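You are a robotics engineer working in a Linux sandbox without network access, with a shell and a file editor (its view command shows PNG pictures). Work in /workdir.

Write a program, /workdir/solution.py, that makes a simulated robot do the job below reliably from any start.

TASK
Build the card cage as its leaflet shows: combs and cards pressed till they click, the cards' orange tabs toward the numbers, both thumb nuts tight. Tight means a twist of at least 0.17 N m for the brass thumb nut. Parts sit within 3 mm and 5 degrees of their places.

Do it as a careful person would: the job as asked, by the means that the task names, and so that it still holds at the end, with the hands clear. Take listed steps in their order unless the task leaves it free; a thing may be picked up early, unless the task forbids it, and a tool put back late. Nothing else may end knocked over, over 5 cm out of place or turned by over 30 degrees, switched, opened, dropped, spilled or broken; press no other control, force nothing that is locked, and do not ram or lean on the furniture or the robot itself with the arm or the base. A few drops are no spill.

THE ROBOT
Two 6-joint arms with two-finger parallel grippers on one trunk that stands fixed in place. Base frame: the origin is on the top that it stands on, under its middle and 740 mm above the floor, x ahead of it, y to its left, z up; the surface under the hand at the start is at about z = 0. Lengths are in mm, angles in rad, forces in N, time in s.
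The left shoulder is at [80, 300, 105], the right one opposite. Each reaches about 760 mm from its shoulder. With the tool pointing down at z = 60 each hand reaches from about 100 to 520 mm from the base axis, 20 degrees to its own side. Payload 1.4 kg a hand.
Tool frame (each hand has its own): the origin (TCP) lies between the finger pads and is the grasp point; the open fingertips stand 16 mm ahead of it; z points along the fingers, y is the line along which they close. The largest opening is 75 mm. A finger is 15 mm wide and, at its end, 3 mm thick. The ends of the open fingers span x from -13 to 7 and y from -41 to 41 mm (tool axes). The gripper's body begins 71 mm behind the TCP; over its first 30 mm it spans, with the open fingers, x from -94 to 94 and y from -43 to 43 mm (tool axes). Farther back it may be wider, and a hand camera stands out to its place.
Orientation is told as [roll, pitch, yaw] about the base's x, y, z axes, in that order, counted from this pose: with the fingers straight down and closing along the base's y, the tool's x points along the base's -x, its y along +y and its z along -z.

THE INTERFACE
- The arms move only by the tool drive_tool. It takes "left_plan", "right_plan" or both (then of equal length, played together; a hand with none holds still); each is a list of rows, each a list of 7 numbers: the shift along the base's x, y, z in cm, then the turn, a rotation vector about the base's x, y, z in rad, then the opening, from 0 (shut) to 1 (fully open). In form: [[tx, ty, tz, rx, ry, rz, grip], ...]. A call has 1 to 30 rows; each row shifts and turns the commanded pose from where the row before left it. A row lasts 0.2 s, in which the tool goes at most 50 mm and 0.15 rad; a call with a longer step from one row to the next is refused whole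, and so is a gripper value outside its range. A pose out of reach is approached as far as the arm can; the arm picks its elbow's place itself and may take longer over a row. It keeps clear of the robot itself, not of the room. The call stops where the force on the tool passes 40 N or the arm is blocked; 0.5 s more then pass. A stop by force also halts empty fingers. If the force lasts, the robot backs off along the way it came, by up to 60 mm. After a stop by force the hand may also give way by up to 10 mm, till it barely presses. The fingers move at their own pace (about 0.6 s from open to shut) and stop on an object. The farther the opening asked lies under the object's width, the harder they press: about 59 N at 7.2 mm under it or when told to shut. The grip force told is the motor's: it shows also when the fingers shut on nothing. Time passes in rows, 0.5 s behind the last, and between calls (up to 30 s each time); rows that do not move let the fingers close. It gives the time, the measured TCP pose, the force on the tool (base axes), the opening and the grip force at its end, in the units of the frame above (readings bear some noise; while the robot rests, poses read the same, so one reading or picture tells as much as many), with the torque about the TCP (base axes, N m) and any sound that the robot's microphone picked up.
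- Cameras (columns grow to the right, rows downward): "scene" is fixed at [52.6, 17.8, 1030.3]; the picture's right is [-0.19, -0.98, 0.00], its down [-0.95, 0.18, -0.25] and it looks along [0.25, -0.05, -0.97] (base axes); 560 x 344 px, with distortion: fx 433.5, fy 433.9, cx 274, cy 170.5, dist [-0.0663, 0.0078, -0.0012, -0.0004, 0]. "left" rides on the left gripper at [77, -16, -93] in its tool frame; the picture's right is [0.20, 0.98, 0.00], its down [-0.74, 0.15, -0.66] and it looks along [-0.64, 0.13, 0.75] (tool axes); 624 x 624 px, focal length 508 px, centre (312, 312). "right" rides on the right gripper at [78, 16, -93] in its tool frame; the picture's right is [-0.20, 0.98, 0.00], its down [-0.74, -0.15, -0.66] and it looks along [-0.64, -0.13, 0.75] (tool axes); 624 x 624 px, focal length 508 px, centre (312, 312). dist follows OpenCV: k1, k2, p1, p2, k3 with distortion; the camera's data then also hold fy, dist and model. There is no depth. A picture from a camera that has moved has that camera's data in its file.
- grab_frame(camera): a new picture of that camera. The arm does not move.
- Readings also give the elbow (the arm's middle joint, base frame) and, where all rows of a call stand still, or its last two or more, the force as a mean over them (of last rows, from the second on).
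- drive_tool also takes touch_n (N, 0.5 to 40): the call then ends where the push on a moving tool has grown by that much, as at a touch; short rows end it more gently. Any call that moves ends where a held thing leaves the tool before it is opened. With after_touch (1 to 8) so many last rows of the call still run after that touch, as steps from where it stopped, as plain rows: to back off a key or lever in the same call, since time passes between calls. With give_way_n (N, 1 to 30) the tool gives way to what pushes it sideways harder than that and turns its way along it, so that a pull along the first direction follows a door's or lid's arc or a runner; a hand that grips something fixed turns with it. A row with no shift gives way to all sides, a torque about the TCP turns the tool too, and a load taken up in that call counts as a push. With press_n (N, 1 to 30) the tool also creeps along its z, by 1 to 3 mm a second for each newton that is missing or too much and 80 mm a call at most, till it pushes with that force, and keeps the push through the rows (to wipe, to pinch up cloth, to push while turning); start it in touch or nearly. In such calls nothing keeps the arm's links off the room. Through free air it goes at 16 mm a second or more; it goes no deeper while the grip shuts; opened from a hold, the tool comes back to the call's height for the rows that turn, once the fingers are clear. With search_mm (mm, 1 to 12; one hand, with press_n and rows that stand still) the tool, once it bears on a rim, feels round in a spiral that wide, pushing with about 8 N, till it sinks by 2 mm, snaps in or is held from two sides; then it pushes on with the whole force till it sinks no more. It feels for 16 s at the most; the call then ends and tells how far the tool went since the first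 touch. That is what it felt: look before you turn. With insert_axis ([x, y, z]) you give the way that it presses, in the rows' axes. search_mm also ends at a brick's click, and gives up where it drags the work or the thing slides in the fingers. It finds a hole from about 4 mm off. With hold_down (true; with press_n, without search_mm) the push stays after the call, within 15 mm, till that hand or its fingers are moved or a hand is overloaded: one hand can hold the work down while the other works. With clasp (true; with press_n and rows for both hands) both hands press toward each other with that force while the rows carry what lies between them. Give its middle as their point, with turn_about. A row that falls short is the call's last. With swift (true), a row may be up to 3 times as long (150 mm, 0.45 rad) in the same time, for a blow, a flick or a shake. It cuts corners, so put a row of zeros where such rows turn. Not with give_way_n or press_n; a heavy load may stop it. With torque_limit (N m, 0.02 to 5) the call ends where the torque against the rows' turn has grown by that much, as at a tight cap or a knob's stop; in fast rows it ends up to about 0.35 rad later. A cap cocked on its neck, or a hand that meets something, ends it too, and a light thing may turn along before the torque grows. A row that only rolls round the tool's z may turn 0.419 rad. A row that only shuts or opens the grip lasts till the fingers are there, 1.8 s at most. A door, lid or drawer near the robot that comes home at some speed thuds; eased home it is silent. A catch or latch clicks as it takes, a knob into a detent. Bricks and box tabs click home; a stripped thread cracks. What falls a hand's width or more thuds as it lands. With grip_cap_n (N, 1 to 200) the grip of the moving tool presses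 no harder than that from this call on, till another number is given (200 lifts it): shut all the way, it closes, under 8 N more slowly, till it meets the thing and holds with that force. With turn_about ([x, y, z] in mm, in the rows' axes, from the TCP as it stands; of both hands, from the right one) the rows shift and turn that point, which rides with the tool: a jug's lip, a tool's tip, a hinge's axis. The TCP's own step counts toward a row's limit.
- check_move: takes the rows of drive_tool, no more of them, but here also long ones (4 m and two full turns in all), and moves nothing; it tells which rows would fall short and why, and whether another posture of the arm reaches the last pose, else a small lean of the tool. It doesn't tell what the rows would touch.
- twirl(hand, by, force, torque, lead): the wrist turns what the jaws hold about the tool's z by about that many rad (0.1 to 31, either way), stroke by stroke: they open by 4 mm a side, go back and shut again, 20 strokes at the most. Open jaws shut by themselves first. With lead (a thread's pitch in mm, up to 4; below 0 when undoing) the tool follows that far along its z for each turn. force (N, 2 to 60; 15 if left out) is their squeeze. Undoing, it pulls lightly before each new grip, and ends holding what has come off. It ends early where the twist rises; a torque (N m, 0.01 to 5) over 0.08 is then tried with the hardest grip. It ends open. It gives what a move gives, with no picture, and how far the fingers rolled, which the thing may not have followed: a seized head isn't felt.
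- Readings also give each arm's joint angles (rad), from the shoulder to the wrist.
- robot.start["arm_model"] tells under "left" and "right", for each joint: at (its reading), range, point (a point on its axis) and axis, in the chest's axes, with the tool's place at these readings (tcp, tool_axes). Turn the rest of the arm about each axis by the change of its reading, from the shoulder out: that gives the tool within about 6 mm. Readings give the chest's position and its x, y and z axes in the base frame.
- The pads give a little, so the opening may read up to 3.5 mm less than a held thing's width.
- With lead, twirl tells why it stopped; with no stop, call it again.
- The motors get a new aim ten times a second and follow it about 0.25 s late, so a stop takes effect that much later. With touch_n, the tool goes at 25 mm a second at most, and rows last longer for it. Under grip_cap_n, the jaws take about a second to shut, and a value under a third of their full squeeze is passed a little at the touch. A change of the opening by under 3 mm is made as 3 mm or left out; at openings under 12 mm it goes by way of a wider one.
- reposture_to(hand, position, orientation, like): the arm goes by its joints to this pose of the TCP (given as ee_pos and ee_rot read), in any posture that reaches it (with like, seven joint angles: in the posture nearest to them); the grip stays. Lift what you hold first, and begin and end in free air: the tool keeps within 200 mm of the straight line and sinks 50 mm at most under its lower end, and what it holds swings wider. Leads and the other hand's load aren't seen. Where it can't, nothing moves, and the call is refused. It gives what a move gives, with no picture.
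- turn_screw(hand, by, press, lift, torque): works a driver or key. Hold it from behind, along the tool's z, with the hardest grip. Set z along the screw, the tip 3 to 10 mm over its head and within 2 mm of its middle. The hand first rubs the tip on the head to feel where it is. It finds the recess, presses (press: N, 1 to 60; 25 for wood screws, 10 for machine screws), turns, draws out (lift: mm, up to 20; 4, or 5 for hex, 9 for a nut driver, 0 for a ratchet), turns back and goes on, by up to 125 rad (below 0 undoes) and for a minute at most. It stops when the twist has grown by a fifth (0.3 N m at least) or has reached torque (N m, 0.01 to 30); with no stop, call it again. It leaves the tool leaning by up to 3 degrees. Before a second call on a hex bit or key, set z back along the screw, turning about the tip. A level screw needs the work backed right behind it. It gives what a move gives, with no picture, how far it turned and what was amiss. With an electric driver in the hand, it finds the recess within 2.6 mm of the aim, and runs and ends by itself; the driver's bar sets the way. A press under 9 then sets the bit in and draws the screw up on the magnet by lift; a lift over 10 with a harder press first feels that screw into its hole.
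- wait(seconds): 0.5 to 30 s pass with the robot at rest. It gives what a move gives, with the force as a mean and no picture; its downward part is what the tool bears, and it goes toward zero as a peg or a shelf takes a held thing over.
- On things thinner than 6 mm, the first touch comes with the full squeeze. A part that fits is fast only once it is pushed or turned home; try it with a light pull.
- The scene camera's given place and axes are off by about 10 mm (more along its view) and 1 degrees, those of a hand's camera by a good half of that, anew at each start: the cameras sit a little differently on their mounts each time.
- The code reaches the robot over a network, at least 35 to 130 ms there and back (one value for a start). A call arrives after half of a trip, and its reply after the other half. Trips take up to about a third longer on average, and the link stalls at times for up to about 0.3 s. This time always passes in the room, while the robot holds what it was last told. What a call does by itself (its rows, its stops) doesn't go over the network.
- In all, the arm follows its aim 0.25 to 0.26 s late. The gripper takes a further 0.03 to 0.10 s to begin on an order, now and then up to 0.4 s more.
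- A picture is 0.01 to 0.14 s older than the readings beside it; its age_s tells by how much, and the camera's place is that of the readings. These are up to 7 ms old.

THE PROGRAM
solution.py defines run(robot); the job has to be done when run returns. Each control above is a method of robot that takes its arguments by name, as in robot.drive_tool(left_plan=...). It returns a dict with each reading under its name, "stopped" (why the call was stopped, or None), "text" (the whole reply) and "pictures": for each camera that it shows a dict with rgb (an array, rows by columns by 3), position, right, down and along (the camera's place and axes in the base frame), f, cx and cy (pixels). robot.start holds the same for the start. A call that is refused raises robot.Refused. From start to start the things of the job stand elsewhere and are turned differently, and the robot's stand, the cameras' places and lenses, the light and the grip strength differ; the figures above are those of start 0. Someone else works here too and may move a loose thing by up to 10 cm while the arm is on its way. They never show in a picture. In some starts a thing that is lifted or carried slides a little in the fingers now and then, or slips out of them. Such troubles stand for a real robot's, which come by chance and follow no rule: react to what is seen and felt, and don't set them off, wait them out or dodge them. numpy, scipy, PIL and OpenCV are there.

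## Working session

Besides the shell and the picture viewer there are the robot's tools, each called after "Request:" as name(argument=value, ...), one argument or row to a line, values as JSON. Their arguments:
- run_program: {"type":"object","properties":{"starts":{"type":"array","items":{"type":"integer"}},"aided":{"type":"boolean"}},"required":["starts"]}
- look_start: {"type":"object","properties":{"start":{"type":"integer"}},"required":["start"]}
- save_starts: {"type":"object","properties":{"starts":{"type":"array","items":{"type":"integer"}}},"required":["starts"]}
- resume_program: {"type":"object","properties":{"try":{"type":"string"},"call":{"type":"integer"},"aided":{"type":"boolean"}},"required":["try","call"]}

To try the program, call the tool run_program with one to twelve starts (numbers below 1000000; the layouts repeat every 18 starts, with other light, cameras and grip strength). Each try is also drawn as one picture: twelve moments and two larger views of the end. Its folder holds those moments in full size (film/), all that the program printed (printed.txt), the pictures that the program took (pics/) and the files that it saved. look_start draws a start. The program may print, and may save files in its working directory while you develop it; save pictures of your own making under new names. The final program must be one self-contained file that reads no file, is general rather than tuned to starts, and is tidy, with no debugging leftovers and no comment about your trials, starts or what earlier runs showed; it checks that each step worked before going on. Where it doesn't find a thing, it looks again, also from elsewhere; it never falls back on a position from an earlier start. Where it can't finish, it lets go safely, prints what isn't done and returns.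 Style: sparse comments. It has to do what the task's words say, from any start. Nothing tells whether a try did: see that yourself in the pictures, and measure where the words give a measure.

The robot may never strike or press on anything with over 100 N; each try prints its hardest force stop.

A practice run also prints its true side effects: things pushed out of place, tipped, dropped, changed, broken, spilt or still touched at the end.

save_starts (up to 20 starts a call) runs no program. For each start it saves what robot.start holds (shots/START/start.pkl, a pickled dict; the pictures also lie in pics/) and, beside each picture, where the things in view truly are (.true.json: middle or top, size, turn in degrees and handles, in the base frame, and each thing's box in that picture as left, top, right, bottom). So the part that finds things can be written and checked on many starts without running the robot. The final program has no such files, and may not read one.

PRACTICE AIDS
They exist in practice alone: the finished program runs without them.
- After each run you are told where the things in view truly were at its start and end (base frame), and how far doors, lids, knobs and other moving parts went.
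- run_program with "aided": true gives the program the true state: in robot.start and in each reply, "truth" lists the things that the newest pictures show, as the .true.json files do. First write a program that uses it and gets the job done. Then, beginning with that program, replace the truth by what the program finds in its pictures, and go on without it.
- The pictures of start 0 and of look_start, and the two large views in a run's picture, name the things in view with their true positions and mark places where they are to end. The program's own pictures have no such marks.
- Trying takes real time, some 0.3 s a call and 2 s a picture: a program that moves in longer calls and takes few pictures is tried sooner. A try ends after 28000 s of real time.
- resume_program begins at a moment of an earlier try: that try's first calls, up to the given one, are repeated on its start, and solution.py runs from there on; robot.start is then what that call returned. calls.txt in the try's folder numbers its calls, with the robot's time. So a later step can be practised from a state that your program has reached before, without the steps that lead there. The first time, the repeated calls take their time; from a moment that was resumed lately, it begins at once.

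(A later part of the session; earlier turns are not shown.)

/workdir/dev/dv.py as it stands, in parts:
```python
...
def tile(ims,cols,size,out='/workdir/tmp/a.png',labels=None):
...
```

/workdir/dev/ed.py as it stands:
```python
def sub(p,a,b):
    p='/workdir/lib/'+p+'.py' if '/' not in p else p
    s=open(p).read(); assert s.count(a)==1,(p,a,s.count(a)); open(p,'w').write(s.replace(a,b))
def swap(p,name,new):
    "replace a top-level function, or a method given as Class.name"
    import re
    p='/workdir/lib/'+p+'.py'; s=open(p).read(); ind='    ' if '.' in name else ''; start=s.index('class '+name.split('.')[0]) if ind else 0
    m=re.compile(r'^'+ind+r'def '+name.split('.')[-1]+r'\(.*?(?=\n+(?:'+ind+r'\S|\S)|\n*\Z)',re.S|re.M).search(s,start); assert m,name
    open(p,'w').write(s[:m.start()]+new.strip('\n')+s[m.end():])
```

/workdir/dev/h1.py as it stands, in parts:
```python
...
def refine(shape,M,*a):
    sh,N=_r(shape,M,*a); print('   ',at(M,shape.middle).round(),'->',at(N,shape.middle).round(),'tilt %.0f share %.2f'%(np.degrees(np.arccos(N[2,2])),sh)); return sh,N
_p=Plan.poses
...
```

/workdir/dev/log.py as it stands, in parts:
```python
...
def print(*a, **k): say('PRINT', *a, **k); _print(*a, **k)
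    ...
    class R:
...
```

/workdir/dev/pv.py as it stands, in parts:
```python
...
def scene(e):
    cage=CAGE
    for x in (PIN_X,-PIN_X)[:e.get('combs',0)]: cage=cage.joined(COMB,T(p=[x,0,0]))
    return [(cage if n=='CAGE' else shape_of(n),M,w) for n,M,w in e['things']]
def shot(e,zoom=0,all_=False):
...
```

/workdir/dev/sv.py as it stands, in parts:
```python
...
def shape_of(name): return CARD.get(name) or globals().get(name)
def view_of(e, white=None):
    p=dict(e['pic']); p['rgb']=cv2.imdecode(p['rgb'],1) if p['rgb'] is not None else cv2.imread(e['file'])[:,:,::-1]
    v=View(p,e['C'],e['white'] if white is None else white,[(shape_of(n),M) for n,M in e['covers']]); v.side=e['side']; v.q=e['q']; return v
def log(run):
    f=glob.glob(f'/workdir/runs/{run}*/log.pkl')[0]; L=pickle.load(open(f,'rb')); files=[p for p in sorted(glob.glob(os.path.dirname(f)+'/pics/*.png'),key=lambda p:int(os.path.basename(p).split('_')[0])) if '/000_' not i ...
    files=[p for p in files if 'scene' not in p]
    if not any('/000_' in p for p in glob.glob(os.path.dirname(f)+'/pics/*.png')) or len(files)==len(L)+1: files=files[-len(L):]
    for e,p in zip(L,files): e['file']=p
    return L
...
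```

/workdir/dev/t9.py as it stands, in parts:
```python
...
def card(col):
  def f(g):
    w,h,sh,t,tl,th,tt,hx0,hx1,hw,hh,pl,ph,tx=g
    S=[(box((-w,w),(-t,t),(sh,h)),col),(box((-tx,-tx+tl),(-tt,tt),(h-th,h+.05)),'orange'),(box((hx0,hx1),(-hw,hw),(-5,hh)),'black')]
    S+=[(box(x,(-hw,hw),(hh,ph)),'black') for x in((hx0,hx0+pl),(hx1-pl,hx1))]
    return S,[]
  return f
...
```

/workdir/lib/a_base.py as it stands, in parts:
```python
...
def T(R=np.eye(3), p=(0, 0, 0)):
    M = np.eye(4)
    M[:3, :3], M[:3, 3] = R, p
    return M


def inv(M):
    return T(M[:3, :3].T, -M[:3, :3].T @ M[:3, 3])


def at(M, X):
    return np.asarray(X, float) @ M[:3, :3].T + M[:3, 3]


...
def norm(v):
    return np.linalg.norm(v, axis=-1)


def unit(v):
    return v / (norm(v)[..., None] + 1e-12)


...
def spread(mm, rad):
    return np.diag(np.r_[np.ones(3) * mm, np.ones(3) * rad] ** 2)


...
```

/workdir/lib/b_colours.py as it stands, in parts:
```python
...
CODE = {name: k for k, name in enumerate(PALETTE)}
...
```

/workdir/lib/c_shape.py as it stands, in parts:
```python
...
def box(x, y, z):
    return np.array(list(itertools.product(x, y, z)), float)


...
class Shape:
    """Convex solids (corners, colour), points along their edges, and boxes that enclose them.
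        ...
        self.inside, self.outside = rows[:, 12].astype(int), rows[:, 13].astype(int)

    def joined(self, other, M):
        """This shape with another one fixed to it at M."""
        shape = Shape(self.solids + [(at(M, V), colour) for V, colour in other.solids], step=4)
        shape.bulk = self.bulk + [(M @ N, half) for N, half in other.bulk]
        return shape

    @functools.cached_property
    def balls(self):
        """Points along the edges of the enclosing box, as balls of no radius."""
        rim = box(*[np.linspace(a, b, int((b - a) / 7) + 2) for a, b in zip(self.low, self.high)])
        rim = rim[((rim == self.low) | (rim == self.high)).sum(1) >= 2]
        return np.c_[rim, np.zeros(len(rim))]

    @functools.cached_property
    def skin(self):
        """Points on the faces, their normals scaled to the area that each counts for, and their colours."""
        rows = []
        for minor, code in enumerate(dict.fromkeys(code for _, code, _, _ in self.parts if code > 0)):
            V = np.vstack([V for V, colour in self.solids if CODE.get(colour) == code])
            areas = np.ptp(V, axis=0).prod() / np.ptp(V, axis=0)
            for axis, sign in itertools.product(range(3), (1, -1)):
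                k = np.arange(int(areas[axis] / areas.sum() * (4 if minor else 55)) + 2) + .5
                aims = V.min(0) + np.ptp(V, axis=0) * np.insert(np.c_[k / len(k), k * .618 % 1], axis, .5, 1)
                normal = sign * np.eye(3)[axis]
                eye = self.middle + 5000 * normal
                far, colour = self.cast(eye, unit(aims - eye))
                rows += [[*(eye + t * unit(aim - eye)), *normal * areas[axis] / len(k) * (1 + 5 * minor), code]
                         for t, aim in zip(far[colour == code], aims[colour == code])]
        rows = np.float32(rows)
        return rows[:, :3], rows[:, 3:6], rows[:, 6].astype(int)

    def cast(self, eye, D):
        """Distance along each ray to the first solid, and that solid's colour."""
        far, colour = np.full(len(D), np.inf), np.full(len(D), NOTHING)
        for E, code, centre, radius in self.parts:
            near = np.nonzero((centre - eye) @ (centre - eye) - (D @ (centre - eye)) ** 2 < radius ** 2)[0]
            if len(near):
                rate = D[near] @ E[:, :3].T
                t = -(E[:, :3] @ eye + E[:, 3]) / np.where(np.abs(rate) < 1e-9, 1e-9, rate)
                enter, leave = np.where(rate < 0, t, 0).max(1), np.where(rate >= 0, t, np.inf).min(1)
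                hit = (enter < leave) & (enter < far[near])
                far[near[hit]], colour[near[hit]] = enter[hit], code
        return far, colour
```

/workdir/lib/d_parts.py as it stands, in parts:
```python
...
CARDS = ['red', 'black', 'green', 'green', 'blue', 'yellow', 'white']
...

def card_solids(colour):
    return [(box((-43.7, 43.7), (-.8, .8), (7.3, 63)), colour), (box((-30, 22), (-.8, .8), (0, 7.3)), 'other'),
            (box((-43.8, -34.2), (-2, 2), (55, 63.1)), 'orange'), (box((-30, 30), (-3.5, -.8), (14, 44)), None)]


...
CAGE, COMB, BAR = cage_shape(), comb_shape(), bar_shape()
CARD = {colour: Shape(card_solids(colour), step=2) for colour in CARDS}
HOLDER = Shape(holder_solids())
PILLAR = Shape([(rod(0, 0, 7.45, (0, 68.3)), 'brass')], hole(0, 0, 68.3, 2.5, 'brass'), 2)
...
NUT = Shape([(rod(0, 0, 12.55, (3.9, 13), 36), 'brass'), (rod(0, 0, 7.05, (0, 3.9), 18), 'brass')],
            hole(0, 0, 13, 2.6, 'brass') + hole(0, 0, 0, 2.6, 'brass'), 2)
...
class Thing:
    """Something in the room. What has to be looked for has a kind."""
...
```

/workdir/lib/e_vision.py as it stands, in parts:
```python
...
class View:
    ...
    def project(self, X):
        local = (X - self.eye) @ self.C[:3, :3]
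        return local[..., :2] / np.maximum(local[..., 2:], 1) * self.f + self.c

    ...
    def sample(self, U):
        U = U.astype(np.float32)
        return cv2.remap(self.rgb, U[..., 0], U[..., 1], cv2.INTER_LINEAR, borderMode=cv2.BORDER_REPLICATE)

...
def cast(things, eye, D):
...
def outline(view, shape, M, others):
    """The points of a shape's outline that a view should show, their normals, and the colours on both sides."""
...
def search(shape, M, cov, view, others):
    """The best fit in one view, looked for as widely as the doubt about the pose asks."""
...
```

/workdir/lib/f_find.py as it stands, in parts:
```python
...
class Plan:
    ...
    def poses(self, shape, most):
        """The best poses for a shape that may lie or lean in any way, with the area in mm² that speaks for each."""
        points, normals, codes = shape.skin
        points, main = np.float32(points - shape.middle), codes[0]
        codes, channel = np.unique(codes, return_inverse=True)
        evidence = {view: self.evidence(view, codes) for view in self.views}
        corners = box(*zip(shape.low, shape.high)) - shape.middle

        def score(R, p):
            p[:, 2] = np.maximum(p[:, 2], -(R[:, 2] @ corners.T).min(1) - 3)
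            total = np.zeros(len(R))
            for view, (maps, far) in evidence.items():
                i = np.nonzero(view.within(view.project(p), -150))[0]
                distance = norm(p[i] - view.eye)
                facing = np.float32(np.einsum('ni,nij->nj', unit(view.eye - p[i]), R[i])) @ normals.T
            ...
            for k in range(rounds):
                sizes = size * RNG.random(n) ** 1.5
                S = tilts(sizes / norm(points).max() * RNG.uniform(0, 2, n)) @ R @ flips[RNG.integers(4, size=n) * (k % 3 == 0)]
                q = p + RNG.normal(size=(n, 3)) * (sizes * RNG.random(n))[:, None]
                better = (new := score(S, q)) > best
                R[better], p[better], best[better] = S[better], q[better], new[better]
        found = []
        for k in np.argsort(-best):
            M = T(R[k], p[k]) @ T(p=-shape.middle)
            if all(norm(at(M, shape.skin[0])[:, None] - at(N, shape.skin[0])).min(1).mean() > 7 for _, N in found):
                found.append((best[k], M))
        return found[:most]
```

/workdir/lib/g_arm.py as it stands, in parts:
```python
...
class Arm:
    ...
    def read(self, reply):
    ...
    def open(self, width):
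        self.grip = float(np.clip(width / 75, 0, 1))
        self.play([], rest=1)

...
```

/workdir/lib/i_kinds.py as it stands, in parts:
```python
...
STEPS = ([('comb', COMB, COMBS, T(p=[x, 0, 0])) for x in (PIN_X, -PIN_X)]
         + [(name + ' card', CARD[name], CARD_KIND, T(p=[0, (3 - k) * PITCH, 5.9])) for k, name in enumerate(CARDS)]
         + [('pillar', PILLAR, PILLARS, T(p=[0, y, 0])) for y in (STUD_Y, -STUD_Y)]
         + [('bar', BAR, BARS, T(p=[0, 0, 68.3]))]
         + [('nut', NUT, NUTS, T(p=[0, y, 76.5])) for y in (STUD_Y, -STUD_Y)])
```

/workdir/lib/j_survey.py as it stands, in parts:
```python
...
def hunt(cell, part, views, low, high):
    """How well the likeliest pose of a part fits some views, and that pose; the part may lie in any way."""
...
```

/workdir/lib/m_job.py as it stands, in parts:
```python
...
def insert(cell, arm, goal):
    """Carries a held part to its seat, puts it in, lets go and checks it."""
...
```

View /workdir/tmp/a.png

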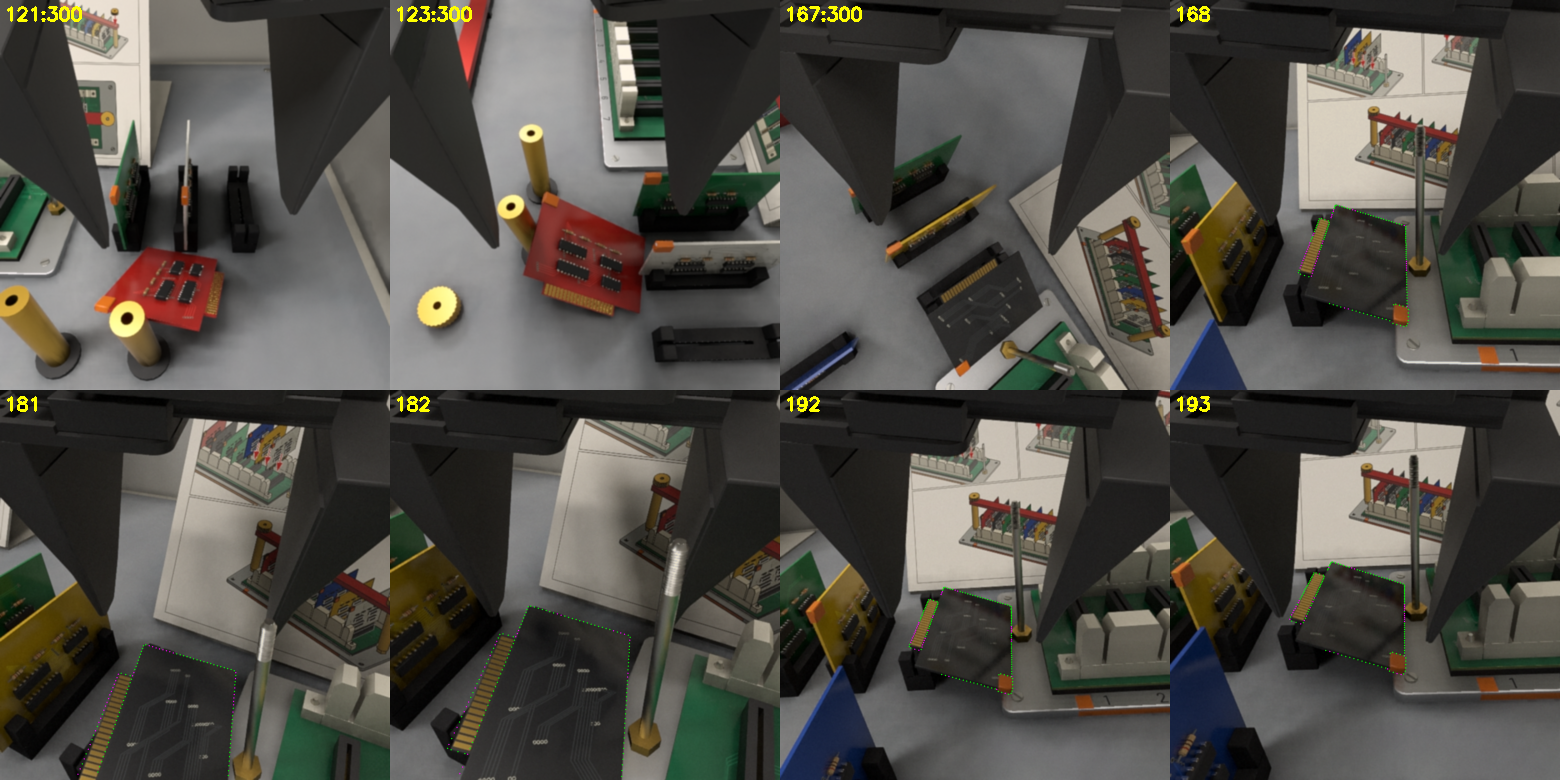

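```bash
cd /workdir && python3 dev/pv.py 037_start0 4 390 285:400 286 288 290 && cp tmp/a.png tmp/b.png && python3 dev/pv.py 037_start1 4 390 289 291 292 293 && python3 -c "
import cv2,numpy as np
cv2.imwrite('tmp/a.png',np.vstack([cv2.imread('tmp/b.png'),cv2.imread('tmp/a.png')]))"
```

```text
138 176; 67 111; 32 112; 1 97; 47 51; 35 38; 28 49; 16 51; 
```

View /workdir/tmp/a.png

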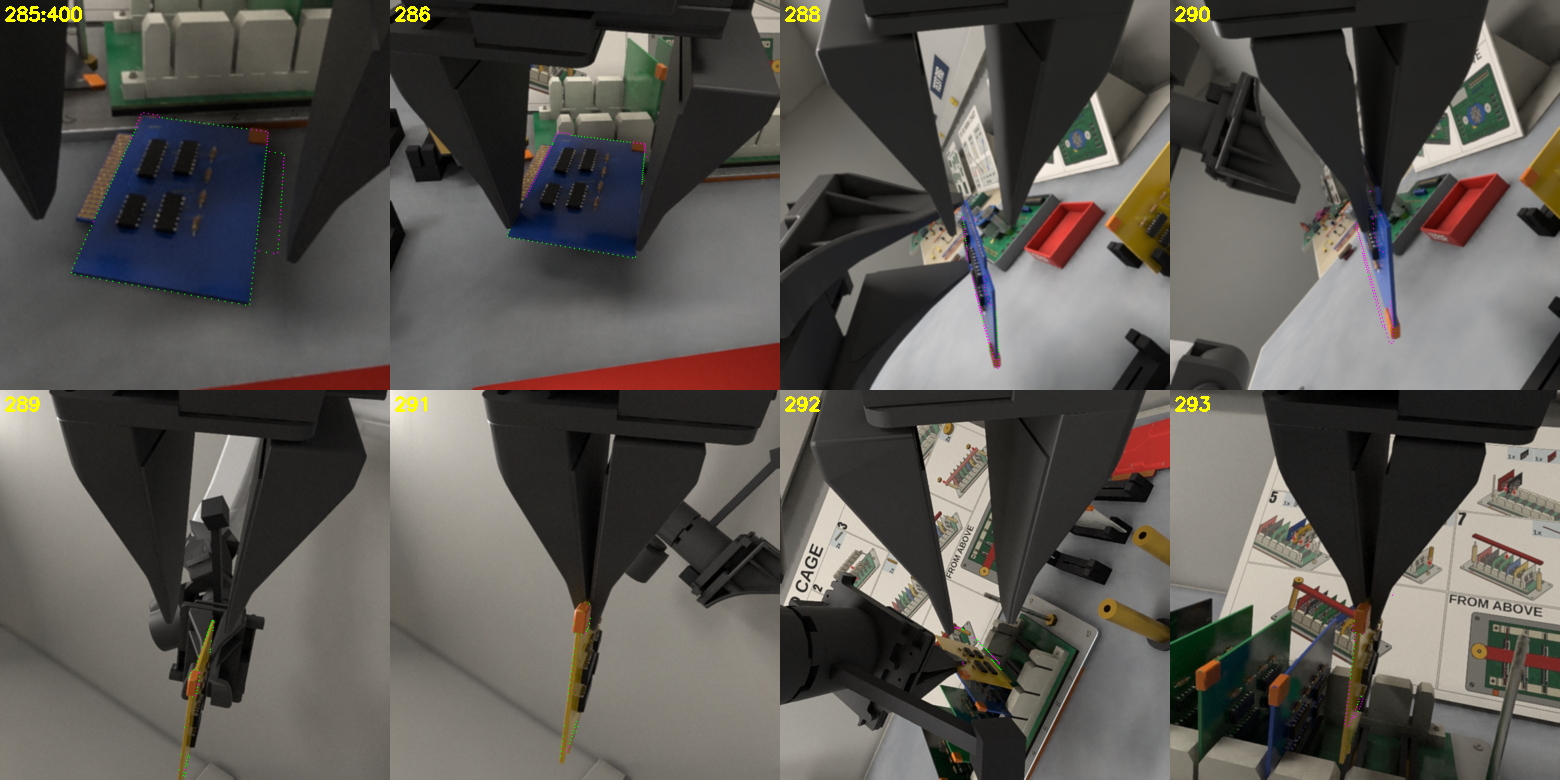

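```bash
cd /workdir && cat > dev/c4.py <<'EOF'
import sys
sys.argv=['x']
exec(open('/workdir/dev/pv.py').read())
ims=[]
for run in ('033_start2','033_start8','037_start1'):
    L=log(run)
    for col in ('red','black','green','blue','yellow','white'):
        best=None
        for e in L[15:]:
            if 'things' not in e: continue
            for n,M,w in e['things']:
                if n==col and not w:
                    C=e['C']; c=at(M,[0,0,30]); loc=at(inv(C),c); d=unit(C[:3,3]-c)@M[:3,1]
                    if loc[2]>0 and np.abs(loc[:2]).max()<.4*loc[2] and d<-.45:
                        sc=-d/norm(loc)
                        S=[(s,N) for s,N,_ in scene(e) if N is not M]+[(shape_of(a),N) for a,N in e['covers']]
                        if not best or sc>best[0]:
                            P=at(M,box((-30,0,30),[-4],(24,44))); far,_=cast(S,C[:3,3],unit(P-C[:3,3]))
                            if (far>norm(P-C[:3,3])).all(): best=(sc,e,M)
        if not best: ims.append(np.zeros((260,260,3),np.uint8)); continue
        _,e,M=best; v=view_of(e); f=search(CARD[col],M,spread(2,.01),v,[(s,N) for s,N,_ in scene(e) if N is not M])
        xs,zs=np.meshgrid(np.arange(-52,52,.4),np.arange(83,-21,-.4))
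        U=v.project(at(f.M,np.dstack([xs,np.full_like(xs,-3.5),zs])))
        im=np.clip(v.sample(U)[:,:,::-1]*170,0,255).astype(np.uint8)
        for x in range(-40,41,10):
            for z in range(0,61,10): cv2.circle(im,(int((x+52)/.4),int((83-z)/.4)),1,(255,0,255),-1)
        ims.append(im)
tile(ims,6,260)
EOF
python3 dev/c4.py
```

```text
(no output)
```

View /workdir/tmp/a.png

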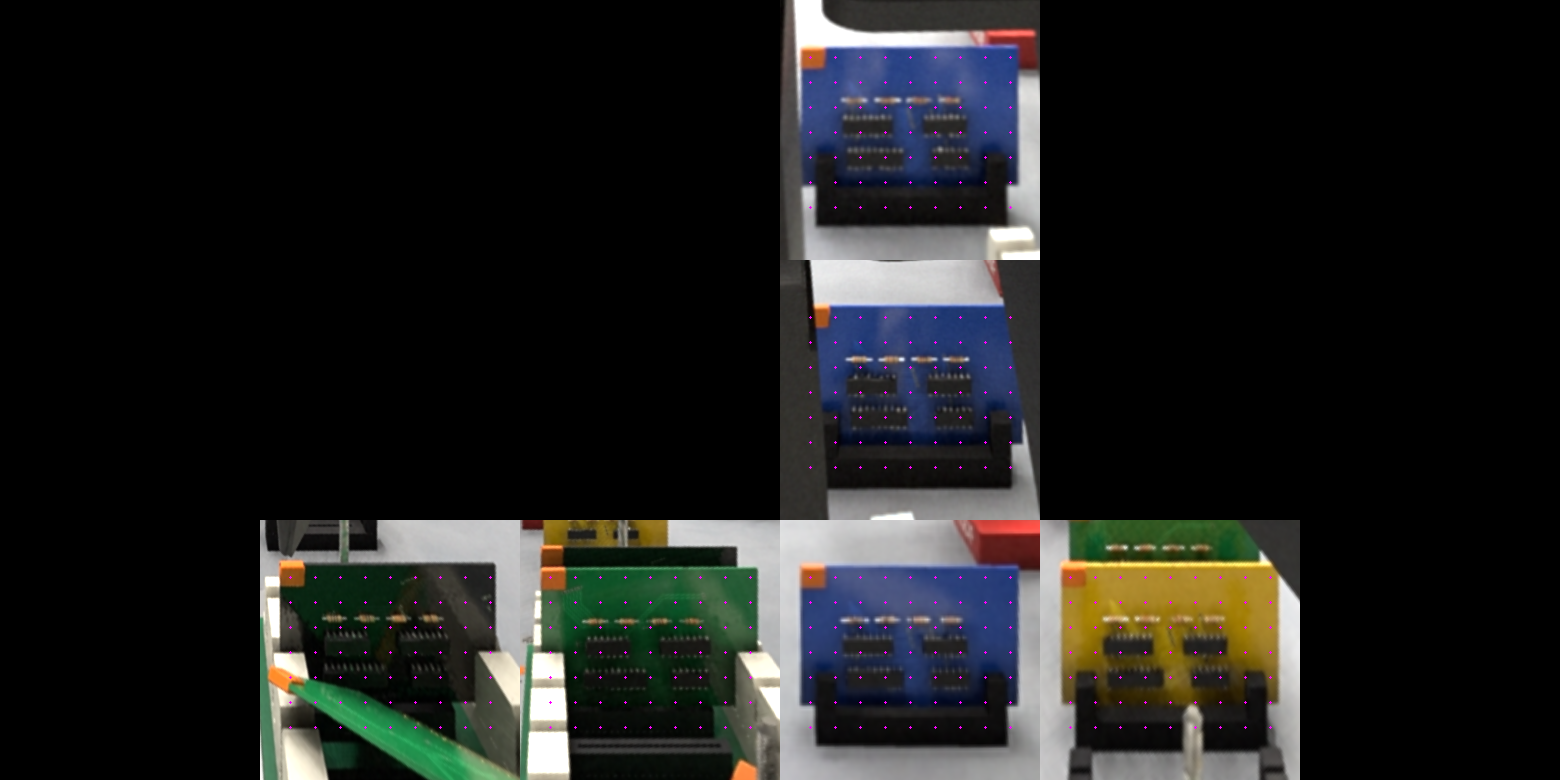

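```bash
cd /workdir && python3 - <<'EOF'
exec(open('/workdir/dev/ed.py').read())
s=open('/workdir/lib/c_shape.py').read()
a=s.index('    @functools.cached_property\n    def skin'); b=s.index('    def cast(')
s=s[:a]+'''    @functools.cached_property
    def skin(self):
        """Points on the faces, their normals scaled to the area that each counts for, and their colours."""
        main, rows = self.solids[0][1], []
        body = np.vstack([V for V, colour in self.solids if colour == main])
        for V, colour, n in [(body, main, 58)] + [(V, colour, 3) for V, colour in self.solids if colour != main]:
            areas = np.ptp(V, axis=0).prod() / np.ptp(V, axis=0)
            areas *= 1 if V is body else 500 / areas.sum()
            for axis, sign in itertools.product(range(3), (1, -1)):
                k = np.arange(round(n * areas[axis] / areas.sum()) + (V is body)) + .5
                aims = V.min(0) + np.ptp(V, axis=0) * np.insert(np.c_[k / len(k), k * .618 % 1], axis, .5, 1)
                normal = sign * np.eye(3)[axis]
                eye = self.middle + 5000 * normal
                far, code = self.cast(eye, unit(aims - eye))
                rows += [[*(eye + t * unit(aim - eye)), *normal * areas[axis] / len(k), CODE[colour]]
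                         for t, aim in zip(far[code == CODE[colour]], aims[code == CODE[colour]])]
        rows = np.float32(rows)
        return rows[:, :3], rows[:, 3:6], rows[:, 6].astype(int)

'''+s[b:]
open('/workdir/lib/c_shape.py','w').write(s)
swap('d_parts','card_solids','''
def card_shape(colour):
    """A card. Its contacts and chips give no clean edges, but they tell which way round it lies."""
    faces = [(box((-43.7, 43.7), (-.8, .8), (7.3, 63)), colour), (box((-43.8, -34.2), (-2, 2), (55, 63.1)), 'orange')]
    contacts = box((-30, 22), (-.8, .8), (0, 7.3))
    chips = [(box(x, (-3.5, -.8), z), 'black') for x in ((-25, -7), (8, 23)) for z in ((16, 23), (29, 36))]
    shape = Shape(faces + [(contacts, 'other'), (box((-30, 30), (-3.5, -.8), (14, 44)), None)], step=2)
    shape.skin = Shape(faces + [(contacts, 'brass')] + chips).skin
    return shape
''')
sub('d_parts',"CARD = {colour: Shape(card_solids(colour), step=2) for colour in CARDS}","CARD = {colour: card_shape(colour) for colour in CARDS}")
sub('f_find','''        points, main = np.float32(points - shape.middle), codes[0]
''','''        main, body = codes[0], points[codes == codes[0]]
        middle = (body.min(0) + body.max(0)) / 2
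        points = points - middle
''')
sub('f_find','''box(*zip(shape.low, shape.high)) - shape.middle''','''box(*zip(shape.low, shape.high)) - middle''')
sub('f_find','''M = T(R[k], p[k]) @ T(p=-shape.middle)''','''M = T(R[k], p[k]) @ T(p=-middle)''')
EOF
cat > dev/h3.py <<'EOF'
"h3.py RUN [filter]: replay every logged HUNT offline; shows the last view with the result"
import sys,re
B=sys.argv[1:]; sys.argv=['x']
exec(open('/workdir/dev/pv.py').read())
class Fake:
    def __init__(s,S): s.S=S
    def scenery(s): return s.S
L=log(B[0]); ims=[]; labels=[]
lines=[l for l in open(glob.glob(f'/workdir/runs/{B[0]}*/dev.txt')[0]) if 'HUNT' in l and re.search(B[1] if len(B)>1 else '.',l)]
for l in lines:
    m=re.match(r'\s*HUNT (.*) views (\d+) (\d+) patch (\S+) (\S+) (\S+) (\S+) -> (.*) cpu',l); name,a,b=m[1],int(m[2]),int(m[3]); P=np.array([float(m[k]) for k in range(4,8)])
    if os.environ.get('CLOSE') and P[2]-P[0]>320: continue
    part=next(Thing(n,s,kind=k) for n,s,k,_ in STEPS if n==name); t=time.time()
    views=[view_of(e) for e in L[a:b+1]]
    q,M=hunt(Fake([(s,M) for s,M,w in scene(L[a])]),part,views,P[:2],P[2:])
    print(name,a,b,'=> %.2f'%q,at(M,part.shape.middle).round(),'tilt %.0f'%np.degrees(np.arccos(M[2,2])),'%.0fs'%(time.time()-t),'| was',m[8][:90],flush=True)
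    c=at(M,part.shape.middle); S=[(s,M) for s,M,w in scene(L[a])]
    v=max(views,key=lambda v:len(outline(v,part.shape,M,S)[0])/norm(v.eye-c)**.5); e=dict(L[a+views.index(v)])
    e['things']=[(n,N,False) for n,N,w in L[a]['things']]+[([k for k,s in list(CARD.items())+[('COMB',COMB),('BAR',BAR),('NUT',NUT),('PILLAR',PILLAR)] if s is part.shape][0],M,True)]
    import io
    with contextlib.redirect_stdout(io.StringIO()): ims.append(shot(e,int(np.clip(norm(part.shape.high-part.shape.low)*1.3*508/norm(v.eye-c),120,600)))); labels.append('%d %.2f'%(b,q))
tile(ims,6,260,labels=labels,out='/workdir/tmp/%s.png'%os.environ.get('OUT','a'))
EOF
(CLOSE=1 OUT=a python3 dev/h3.py 037_start0 card > tmp/o0.txt 2>&1 &  CLOSE=1 OUT=b python3 dev/h3.py 037_start1 card > tmp/o1.txt 2>&1; wait); cat tmp/o0.txt tmp/o1.txt; python3 -c "
import cv2,numpy as np
cv2.imwrite('tmp/a.png',np.vstack([cv2.imread('tmp/a.png'),cv2.imread('tmp/b.png')]))"
```

```text
red card 116 123 => 0.88 [ 355. -339.   25.] tilt 90 8s | was 0.88 [ 355. -339.   25.] tilt 90 truth {(342.0, -338.0, 25.0): 90}
black card 127 137 => 0.51 [594. 315.  14.] tilt 139 8s | was 0.39 [592. 336.  12.] tilt 107 truth {(421.0, 52.0, 18.0): 112}
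black card 127 146 => 0.43 [432.  57.  13.] tilt 89 14s | was 0.35 [437.  61.  18.] tilt 96 truth {(421.0, 52.0, 18.0): 112}
black card 127 167 => 0.54 [431.  53.  18.] tilt 112 23s | was 0.59 [431.  53.  17.] tilt 111 truth {(421.0, 52.0, 18.0): 112}
black card 170 180 => 0.72 [424.  54.  20.] tilt 107 6s | was 0.69 [424.  54.  20.] tilt 107 truth {(413.0, 53.0, 20.0): 107}
black card 183 191 => 0.74 [425.  52.  17.] tilt 112 5s | was 0.74 [425.  52.  17.] tilt 112 truth {(414.0, 51.0, 18.0): 112}
black card 194 203 => 0.73 [426.  50.  21.] tilt 102 7s | was 0.68 [425.  50.  21.] tilt 102 truth {(415.0, 49.0, 21.0): 102}
green card 209 220 => 0.88 [358.  32.  15.] tilt 88 5s | was 0.88 [358.  32.  15.] tilt 88 truth {(347.0, 32.0, 15.0): 89}
green card 244 254 => 0.92 [ 285. -148.    3.] tilt 89 5s | was 0.91 [ 285. -148.    3.] tilt 89 truth {(273.0, -147.0, 2.0): 89}
blue card 275 283 => 0.84 [324. -19.   5.] tilt 89 4s | was 0.69 [321. -26.   4.] tilt 89 truth {(313.0, -20.0, 5.0): 90}
red card 116 124 => 0.94 [ 419. -385.    2.] tilt 89 8s | was 0.91 [ 419. -386.    2.] tilt 89 truth {(415.0, -385.0, 3.0): 90}
black card 128 135 => 0.90 [556.  85.   2.] tilt 90 5s | was 0.90 [556.  85.   2.] tilt 90 truth {(552.0, 84.0, 3.0): 90}
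green card 156 167 => 0.32 [416.   9.  40.] tilt 91 9s | was 0.89 [421. -48.  52.] tilt 55 truth {(417.0, -50.0, 53.0): 55}
green card 186 193 => 0.90 [ 450. -171.   31.] tilt 51 6s | was 0.90 [ 450. -171.   31.] tilt 51 truth {(446.0, -172.0, 32.0): 50}
blue card 214 226 => 0.91 [ 267. -236.    4.] tilt 92 8s | was 0.90 [ 267. -236.    4.] tilt 92 truth {(264.0, -237.0, 3.0): 92}
yellow card 259 267 => 0.86 [455.  86.  17.] tilt 78 8s | was 0.85 [455.  86.  17.] tilt 78 truth {(451.0, 84.0, 18.0): 79}
yellow card 270 280 => 0.82 [459.  85.  15.] tilt 73 7s | was 0.82 [459.  85.  15.] tilt 73 truth {(455.0, 83.0, 16.0): 73}
```

View /workdir/tmp/a.png

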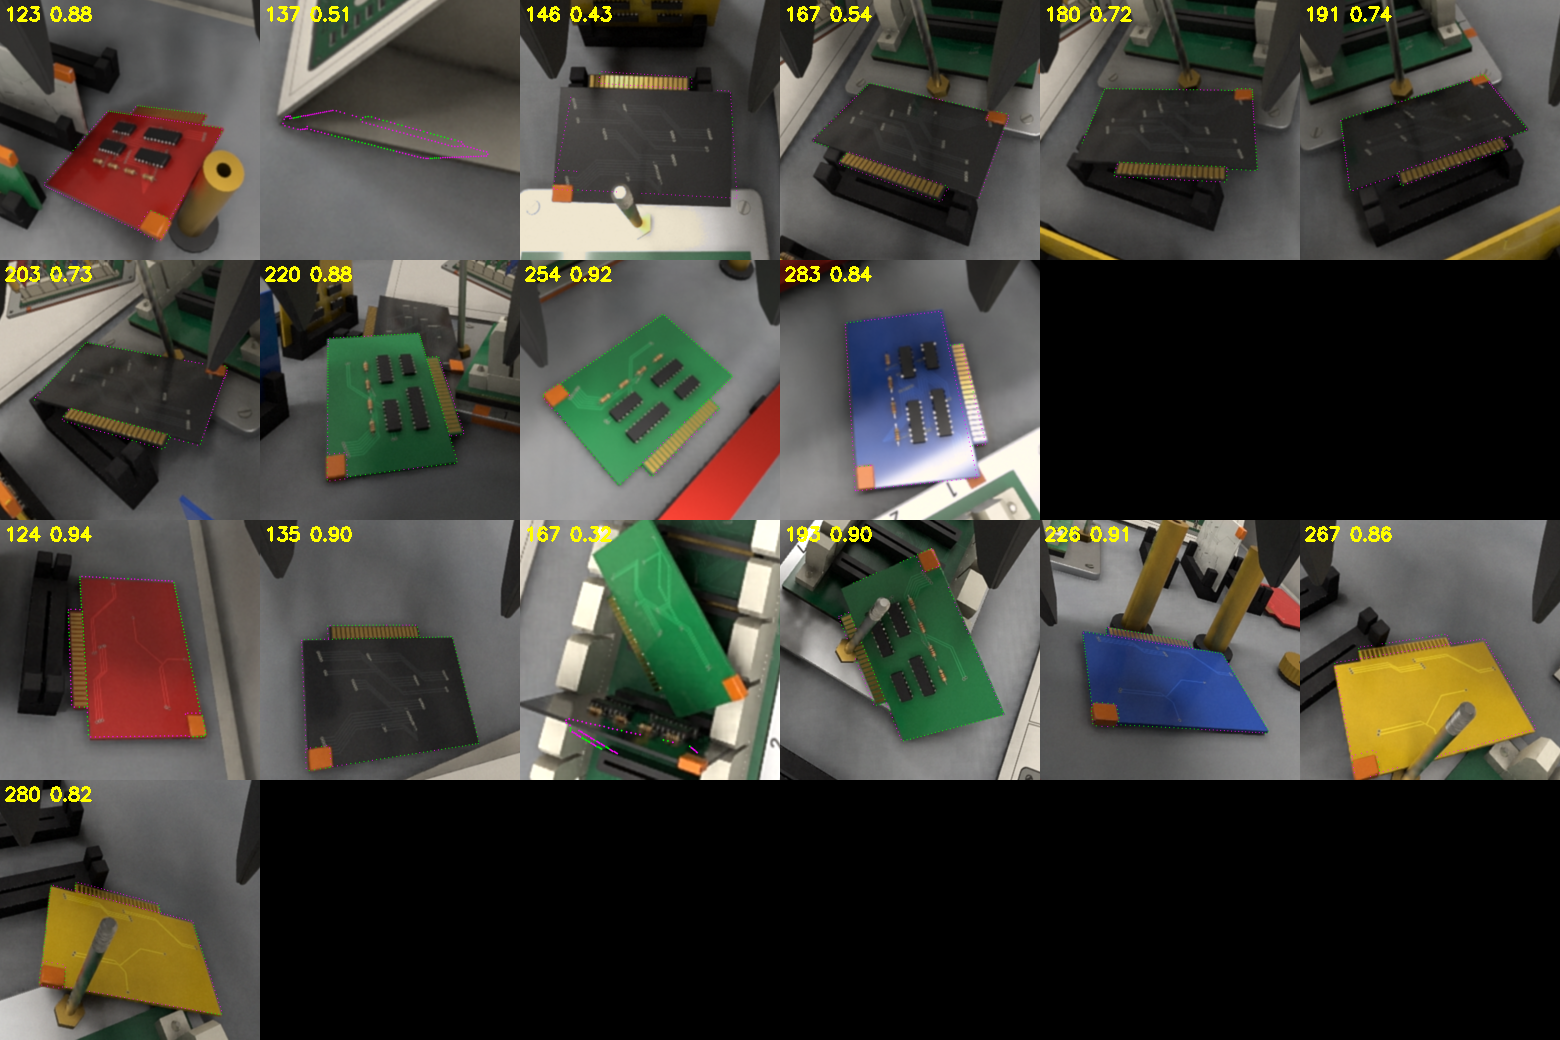

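```bash
cd /workdir && cat dev/d3.py dev/sv.py | head -90; cat dev/p2.py dev/lay.py; ls runs | tail -30
```

```text
"find() on logged surveys against truth"
exec(open('/workdir/dev/sv.py').read())
_r=refine; SH=[]
def refine(shape,M,*a):
    s,N=_r(shape,M,*a)
    if os.environ.get('V'): print('   ',[k for k,v in {**CARD,**globals()}.items() if v is shape][0],at(M,shape.middle).round(),at(N,shape.middle).round(),'%.2f'%s)
    SH.append((shape,s,N)); return s,N
class C: 
    scenery=Cell.scenery; add=Cell.add
for run in sys.argv[1:] or SURVEYS:
    L,views,things=survey(run); t0=time.time()
    if run>='025': views=views[11:]
    c=C(); c.cage=things[0]; c.things=[t for t in things if t.name in('cage','trunk','leaflet')]+[Thing('bench',BENCH,c.cage.M)]
    parts=[Thing(n,s,kind=k) for n,s,k,_ in STEPS]
    want=[Thing('tray',TRAY,kind=TRAYS)]+sorted(parts,key=lambda p:PLAINNESS.index(p.name))+[Thing('rest',REST,kind=RESTS) for _ in range(2)]
    missing=find(c,want,views,*patch(c)); out=[]
    off=np.median([min((p.centre-t.centre for t in things if t.shape is p.shape),key=norm) for p in parts if p.M is not None and any(t.shape is p.shape for t in things)],0)
    for p in want:
        if p.M is None: out.append('NO '+p.name); continue
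        mine=[t for t in things if t.shape is p.shape]
        if not mine: out.append('%s %s'%(p.name[:4],(p.centre-c.cage.M[:3,3])[:2].round().astype(int))); continue
        t=min(mine,key=lambda t:norm(t.centre-p.centre)); d=norm(t.centre-p.centre+off); a=np.degrees(np.arccos(np.clip(abs(p.M[:3,1]@t.M[:3,1]),0,1)))*(p.name not in('nut','pillar'))
        tilt=np.degrees(np.arccos(p.M[2,2])); tt=getattr(t,'t',{}).get('tilt',0)
        if d>6 or a>2.5 or abs(tilt-tt)>3 or p.kind is CARD_KIND and p.M[0,0]<0: out.append('%s d%.0f a%.0f t%.0f/%d'%(p.name,d,a,tilt,tt))
    out.append('low '+' '.join('%s%.2f'%(p.name[:3],s) for p in parts for sh,s,N in SH if N is p.M and s<.65))
    print(run,off.round(1),'; '.join(out),'%.0fs'%(time.time()-t0),flush=True)
"survey data loader"
exec(open('/workdir/dev/dv.py').read())
import json
COL = {'power': 'red', 'processor': 'black', 'memory': 'green', 'video': 'blue', 'sound': 'yellow', 'port': 'white'}
def shape_of(name): return CARD.get(name) or globals().get(name)
def view_of(e, white=None):
    p=dict(e['pic']); p['rgb']=cv2.imdecode(p['rgb'],1) if p['rgb'] is not None else cv2.imread(e['file'])[:,:,::-1]
    v=View(p,e['C'],e['white'] if white is None else white,[(shape_of(n),M) for n,M in e['covers']]); v.side=e['side']; v.q=e['q']; return v
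def log(run):
    f=glob.glob(f'/workdir/runs/{run}*/log.pkl')[0]; L=pickle.load(open(f,'rb')); files=[p for p in sorted(glob.glob(os.path.dirname(f)+'/pics/*.png'),key=lambda p:int(os.path.basename(p).split('_')[0])) if '/000_' not in p]
    files=[p for p in files if 'scene' not in p]
    if not any('/000_' in p for p in glob.glob(os.path.dirname(f)+'/pics/*.png')) or len(files)==len(L)+1: files=files[-len(L):]
    for e,p in zip(L,files): e['file']=p
    return L
SURVEYS=[os.path.basename(os.path.dirname(f)) for f in sorted(glob.glob('/workdir/runs/02[34]*/cal.pkl'))]
def true_things(L):
    d={}
    for e in L:
        for t in e['truth'] or []: d[(t['name'],*np.round(np.array(t['centre'])/4))]=t
    cage=[M for n,M,_ in L[-1]['things'] if n=='CAGE'][0]; out=[Thing('cage',CAGE,cage),Thing('trunk',TRUNK,T())]
    for t in d.values():
        pass
    REL = {'processor card': (0, 189), 'sound card': (0, 234), 'video card': (-130, 199), 'port card': (0, -236), 'power card': (0, -281)}
    K=[np.array(t['centre'][:2])-REL[t['name']] for t in d.values() if t['name'] in REL][0]; D=cage@inv(T(p=[*K,BOARD]))
    for t in d.values():
        w=t['name'].split(); R=Rz(np.radians(t['yaw']+90)); M=T(R,[*t['centre'][:2],t['foot_top_z'][0]])
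        if w[-1]=='card': out+=[Thing(COL[w[0]],CARD[COL[w[0]]],M,'card'),Thing('holder',HOLDER,M)]
        if w[-1]=='pillar': out+=[Thing('pillar',PILLAR,M,'pillar'),Thing('peg',PEG,M)]
        if w[-1]=='comb':
            if t['tilt']>45: R=R@Ry(PI/2); M=T(R,t['centre']-R@COMB.middle)
            out.append(Thing('comb',COMB,M,'comb'))
        if w[-1]=='bar': out.append(Thing('bar',BAR,T(R,t['centre']-R@BAR.middle),'bar'))
        if w[0]=='brass': out.append(Thing('nut',NUT,M,'nut'))
        if w[0]=='leaflet' and abs(t['centre'][1]-cage[1,3])<200: out.append(Thing('leaflet',LEAFLET,M))
        if out[-1].kind or w[-1] in('card','pillar','leaflet'): out[-1].t=t
    for t in out[2:]: t.M=D@t.M
    return out
def survey(run):
    L=log(run); white={s:table_white([view_of(e,np.ones(3)) for e in L if e['side']==s][:3]) for s in SIGN}
    views=[view_of(e,white[e['side']]) for e in L[6:]]
    things=true_things(L)
    if os.path.exists('/workdir/tmp/poses.pkl'):
        for t,(n,M) in zip(things,pickle.load(open('/workdir/tmp/poses.pkl','rb')).get(run,[])): t.M=M
    return L,views,things
def overlay(v,things=(),scale=1,gain=120):
    im=np.clip(v.rgb[:,:,::-1]*gain,0,255).astype(np.uint8); im=cv2.resize(im,None,fx=scale,fy=scale,interpolation=cv2.INTER_CUBIC)
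    for k,(s,M) in enumerate(things):
        if len(s.P):
            i=outline(v,s,M,things[:k]+things[k+1:])[0]
            for u in v.project(at(M,s.P[i])): cv2.circle(im,tuple(np.rint((u+.5)*scale-.5).astype(int)),scale//2,(255,0,255),-1)
    return np.ascontiguousarray(im[::-1,::-1])
exec(open('/workdir/dev/lay.py').read())
def desc(h): return '%s %.1f G%s z%s sp%d%s'%(h.arm.side[0],h.cost,h.G[:3,3].round().astype(int),h.G[:3,2].round(1),h.spare,' skew %.2f %.0f'%(h.askew[2,1],16-at(h.askew,[0,0,16])[2]) if h.askew[2,3] else '')
for n in map(int,sys.argv[1:]):
    c,parts=layout(n)
    if 'leaflet' not in [t.name for t in c.things]: c.add(Thing('leaflet',LEAFLET,T(p=c.cage.M[:3,3]+[190 if n!=16 else 260,0,-BOARD])))
    print('layout',n)
    for p in parts:
        if p.kind is NUTS:
            t0=time.time(); h=hemmed_in(c,p); w=ways_to_take(c,p)
            if h>1.2: print('   NO WAY? nut',p.M[:2,3],'later %.1f'%h,'now',w and desc(w[0]),'spot',free_places(c,p)[0][:2,3],'%.0fs'%(time.time()-t0))
    for name,shape,kind,seat in STEPS:
        t0=time.time(); opts=[]
        for p in parts:
            if p.name==name and not p.done:
                w=plan(c,p,c.cage.M@seat)
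                if w: opts.append((w[0],p,w))
        if not opts: print('  ',name,'NO WAY','takes',[len(ways_to_take(c,p)) for p in parts if p.name==name and not p.done]); p=[p for p in parts if p.name==name and not p.done][0]
        else:
            _,p,w=min(opts,key=first)
            print('  ',name,'%.1f'%w[0],len(opts),desc(w[1]),'|','OVER '+desc(w[2][1]) if w[2] else '','|',desc(w[3]),'%.0fs'%(time.time()-t0),flush=True)
        p.done=True; p.M=c.cage.M@seat
        if kind is NUTS and n in (0,1,3,8,10):
            t0=time.time(); H=turning_holds(c,p); print('   NO WAY? turning',len(H),desc(H[0]),H[0].arm.solve(p.M@H[0].G),H[0].arm.solve(p.M@H[-1].G),'%.0fs'%(time.time()-t0))
"true layouts as cells"
exec(open('/workdir/dev/dv.py').read())
COL = {'power': 'red', 'processor': 'black', 'memory': 'green', 'video': 'blue', 'sound': 'yellow', 'port': 'white'}
CY={**{k:-60 for k in range(18)},0:-110,5:-110,10:-160,8:-260,9:-260,11:-260,14:-260}
def truths(n):
    d={}
    for f in glob.glob(f'/workdir/shots/{n}/pics/*.true.json'):
        for t in json.load(open(f))['things']: d[(t['name'],*np.round(np.array(t['centre'])/8))]=t
    for f in glob.glob('/workdir/runs/02[2345]*/log.pkl'):
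        if int(f.split('start')[1].split('/')[0])%18==n:
            for e in pickle.load(open(f,'rb')):
                for t in e['truth'] or []: d[(t['name'],*np.round(np.array(t['centre'])/8))]=t
    out=[]
    for t in d.values():
        if not any(o['name']==t['name'] and norm(np.array(o['centre'])-t['centre'])<12 for o in out): out.append(t)
    return out
if not os.path.exists('/workdir/tmp/truths.pkl'): pickle.dump({n:truths(n) for n in range(18)},open('/workdir/tmp/truths.pkl','wb'))
TR=pickle.load(open('/workdir/tmp/truths.pkl','rb'))
class R:
    def __init__(s,n): s.start=pickle.load(open(f'/workdir/shots/{n}/start.pkl','rb'))
def layout(n):
    c=Cell(R(n)); K=np.array([318 if n==3 else 418,CY[n],0.]); c.cage=c.add(Thing('cage',CAGE,T(p=K+[0,0,BOARD]))); c.add(Thing('bench',BENCH,c.cage.M)); c.unseen=[]; parts=[]
    for a in c.arms: a.q=PARK[a.side].copy(); a.reading=fk(a.side,a.q)
    def add(name,shape,M,kind):
        parts.append(c.add(Thing(name,shape,M,kind)))
        if kind.stand: c.add(Thing('stand',kind.stand,M))
    for name,p in (('black',(0,189)),('yellow',(0,234)),('green',(0,279)),('blue',(-130,199)),('green',(0,-191)),('white',(0,-236)),('red',(0,-281))):
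        add(name+' card',CARD[name],T(p=K+[*p,5]),CARD_KIND)
    for p in (-160,-215): add('pillar',PILLAR,T(p=K+[-115,p,4]),PILLARS)
    c.add(Thing('tray',TRAY,T(p=K+[-20,425,0])))
    for p in (-76,95): c.add(Thing('rest',REST,T(p=K+[-205,p,0])))
    for t in TR[n]:
        w=t['name'].split(); Rr=Rz(np.radians(t['yaw']+90)); M=T(Rr,[*t['centre'][:2],t['foot_top_z'][0]])
        if w[-1]=='comb':
            if t['tilt']>45: Rr=Rr@Ry(PI/2); M=T(Rr,t['centre']-Rr@COMB.middle)
            add('comb',COMB,M,COMBS)
        if w[-1]=='bar':
            Rr=Rr@Ry(np.radians(t['tilt'])*np.sign(t['centre'][0]-K[0]+205)); add('bar',BAR,T(Rr,t['centre']-Rr@BAR.middle),BARS)
        if w[0]=='brass': add('nut',NUT,M,NUTS)
        if w[0]=='leaflet' and abs(t['centre'][1]-K[1])<200: c.add(Thing('leaflet',LEAFLET,M))
    return c,parts
if __name__=='__main__' and sys.argv[0].endswith('lay.py'):
    for n in range(18):
        c,parts=layout(n); K=c.cage.M[:3,3]
        print(n,K[:2],[(t['name'].split()[-1],*(np.array(t['centre'])-K)[:2].astype(int).tolist(),int(t['centre'][2]),int(t['yaw']+90),t['tilt']) for t in TR[n] if t['name'].split()[-1] in('comb','bar') or 'brass' in t['name']], 'leaflet' in [t.name for t in c.things])
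024_start22
024_start23
024_start27
024_start28
024_start31
024_start32
024_start33
024_start35
025_start20
025_start28
025_start29
025_start39
026_start0
026_start1
027_start0
028_start0
029_start0
029_start1
030_start0
031_start0
032_start0
033_start11
033_start2
033_start3
033_start8
034_start2
035_start2
036_start2
037_start0
037_start1
```

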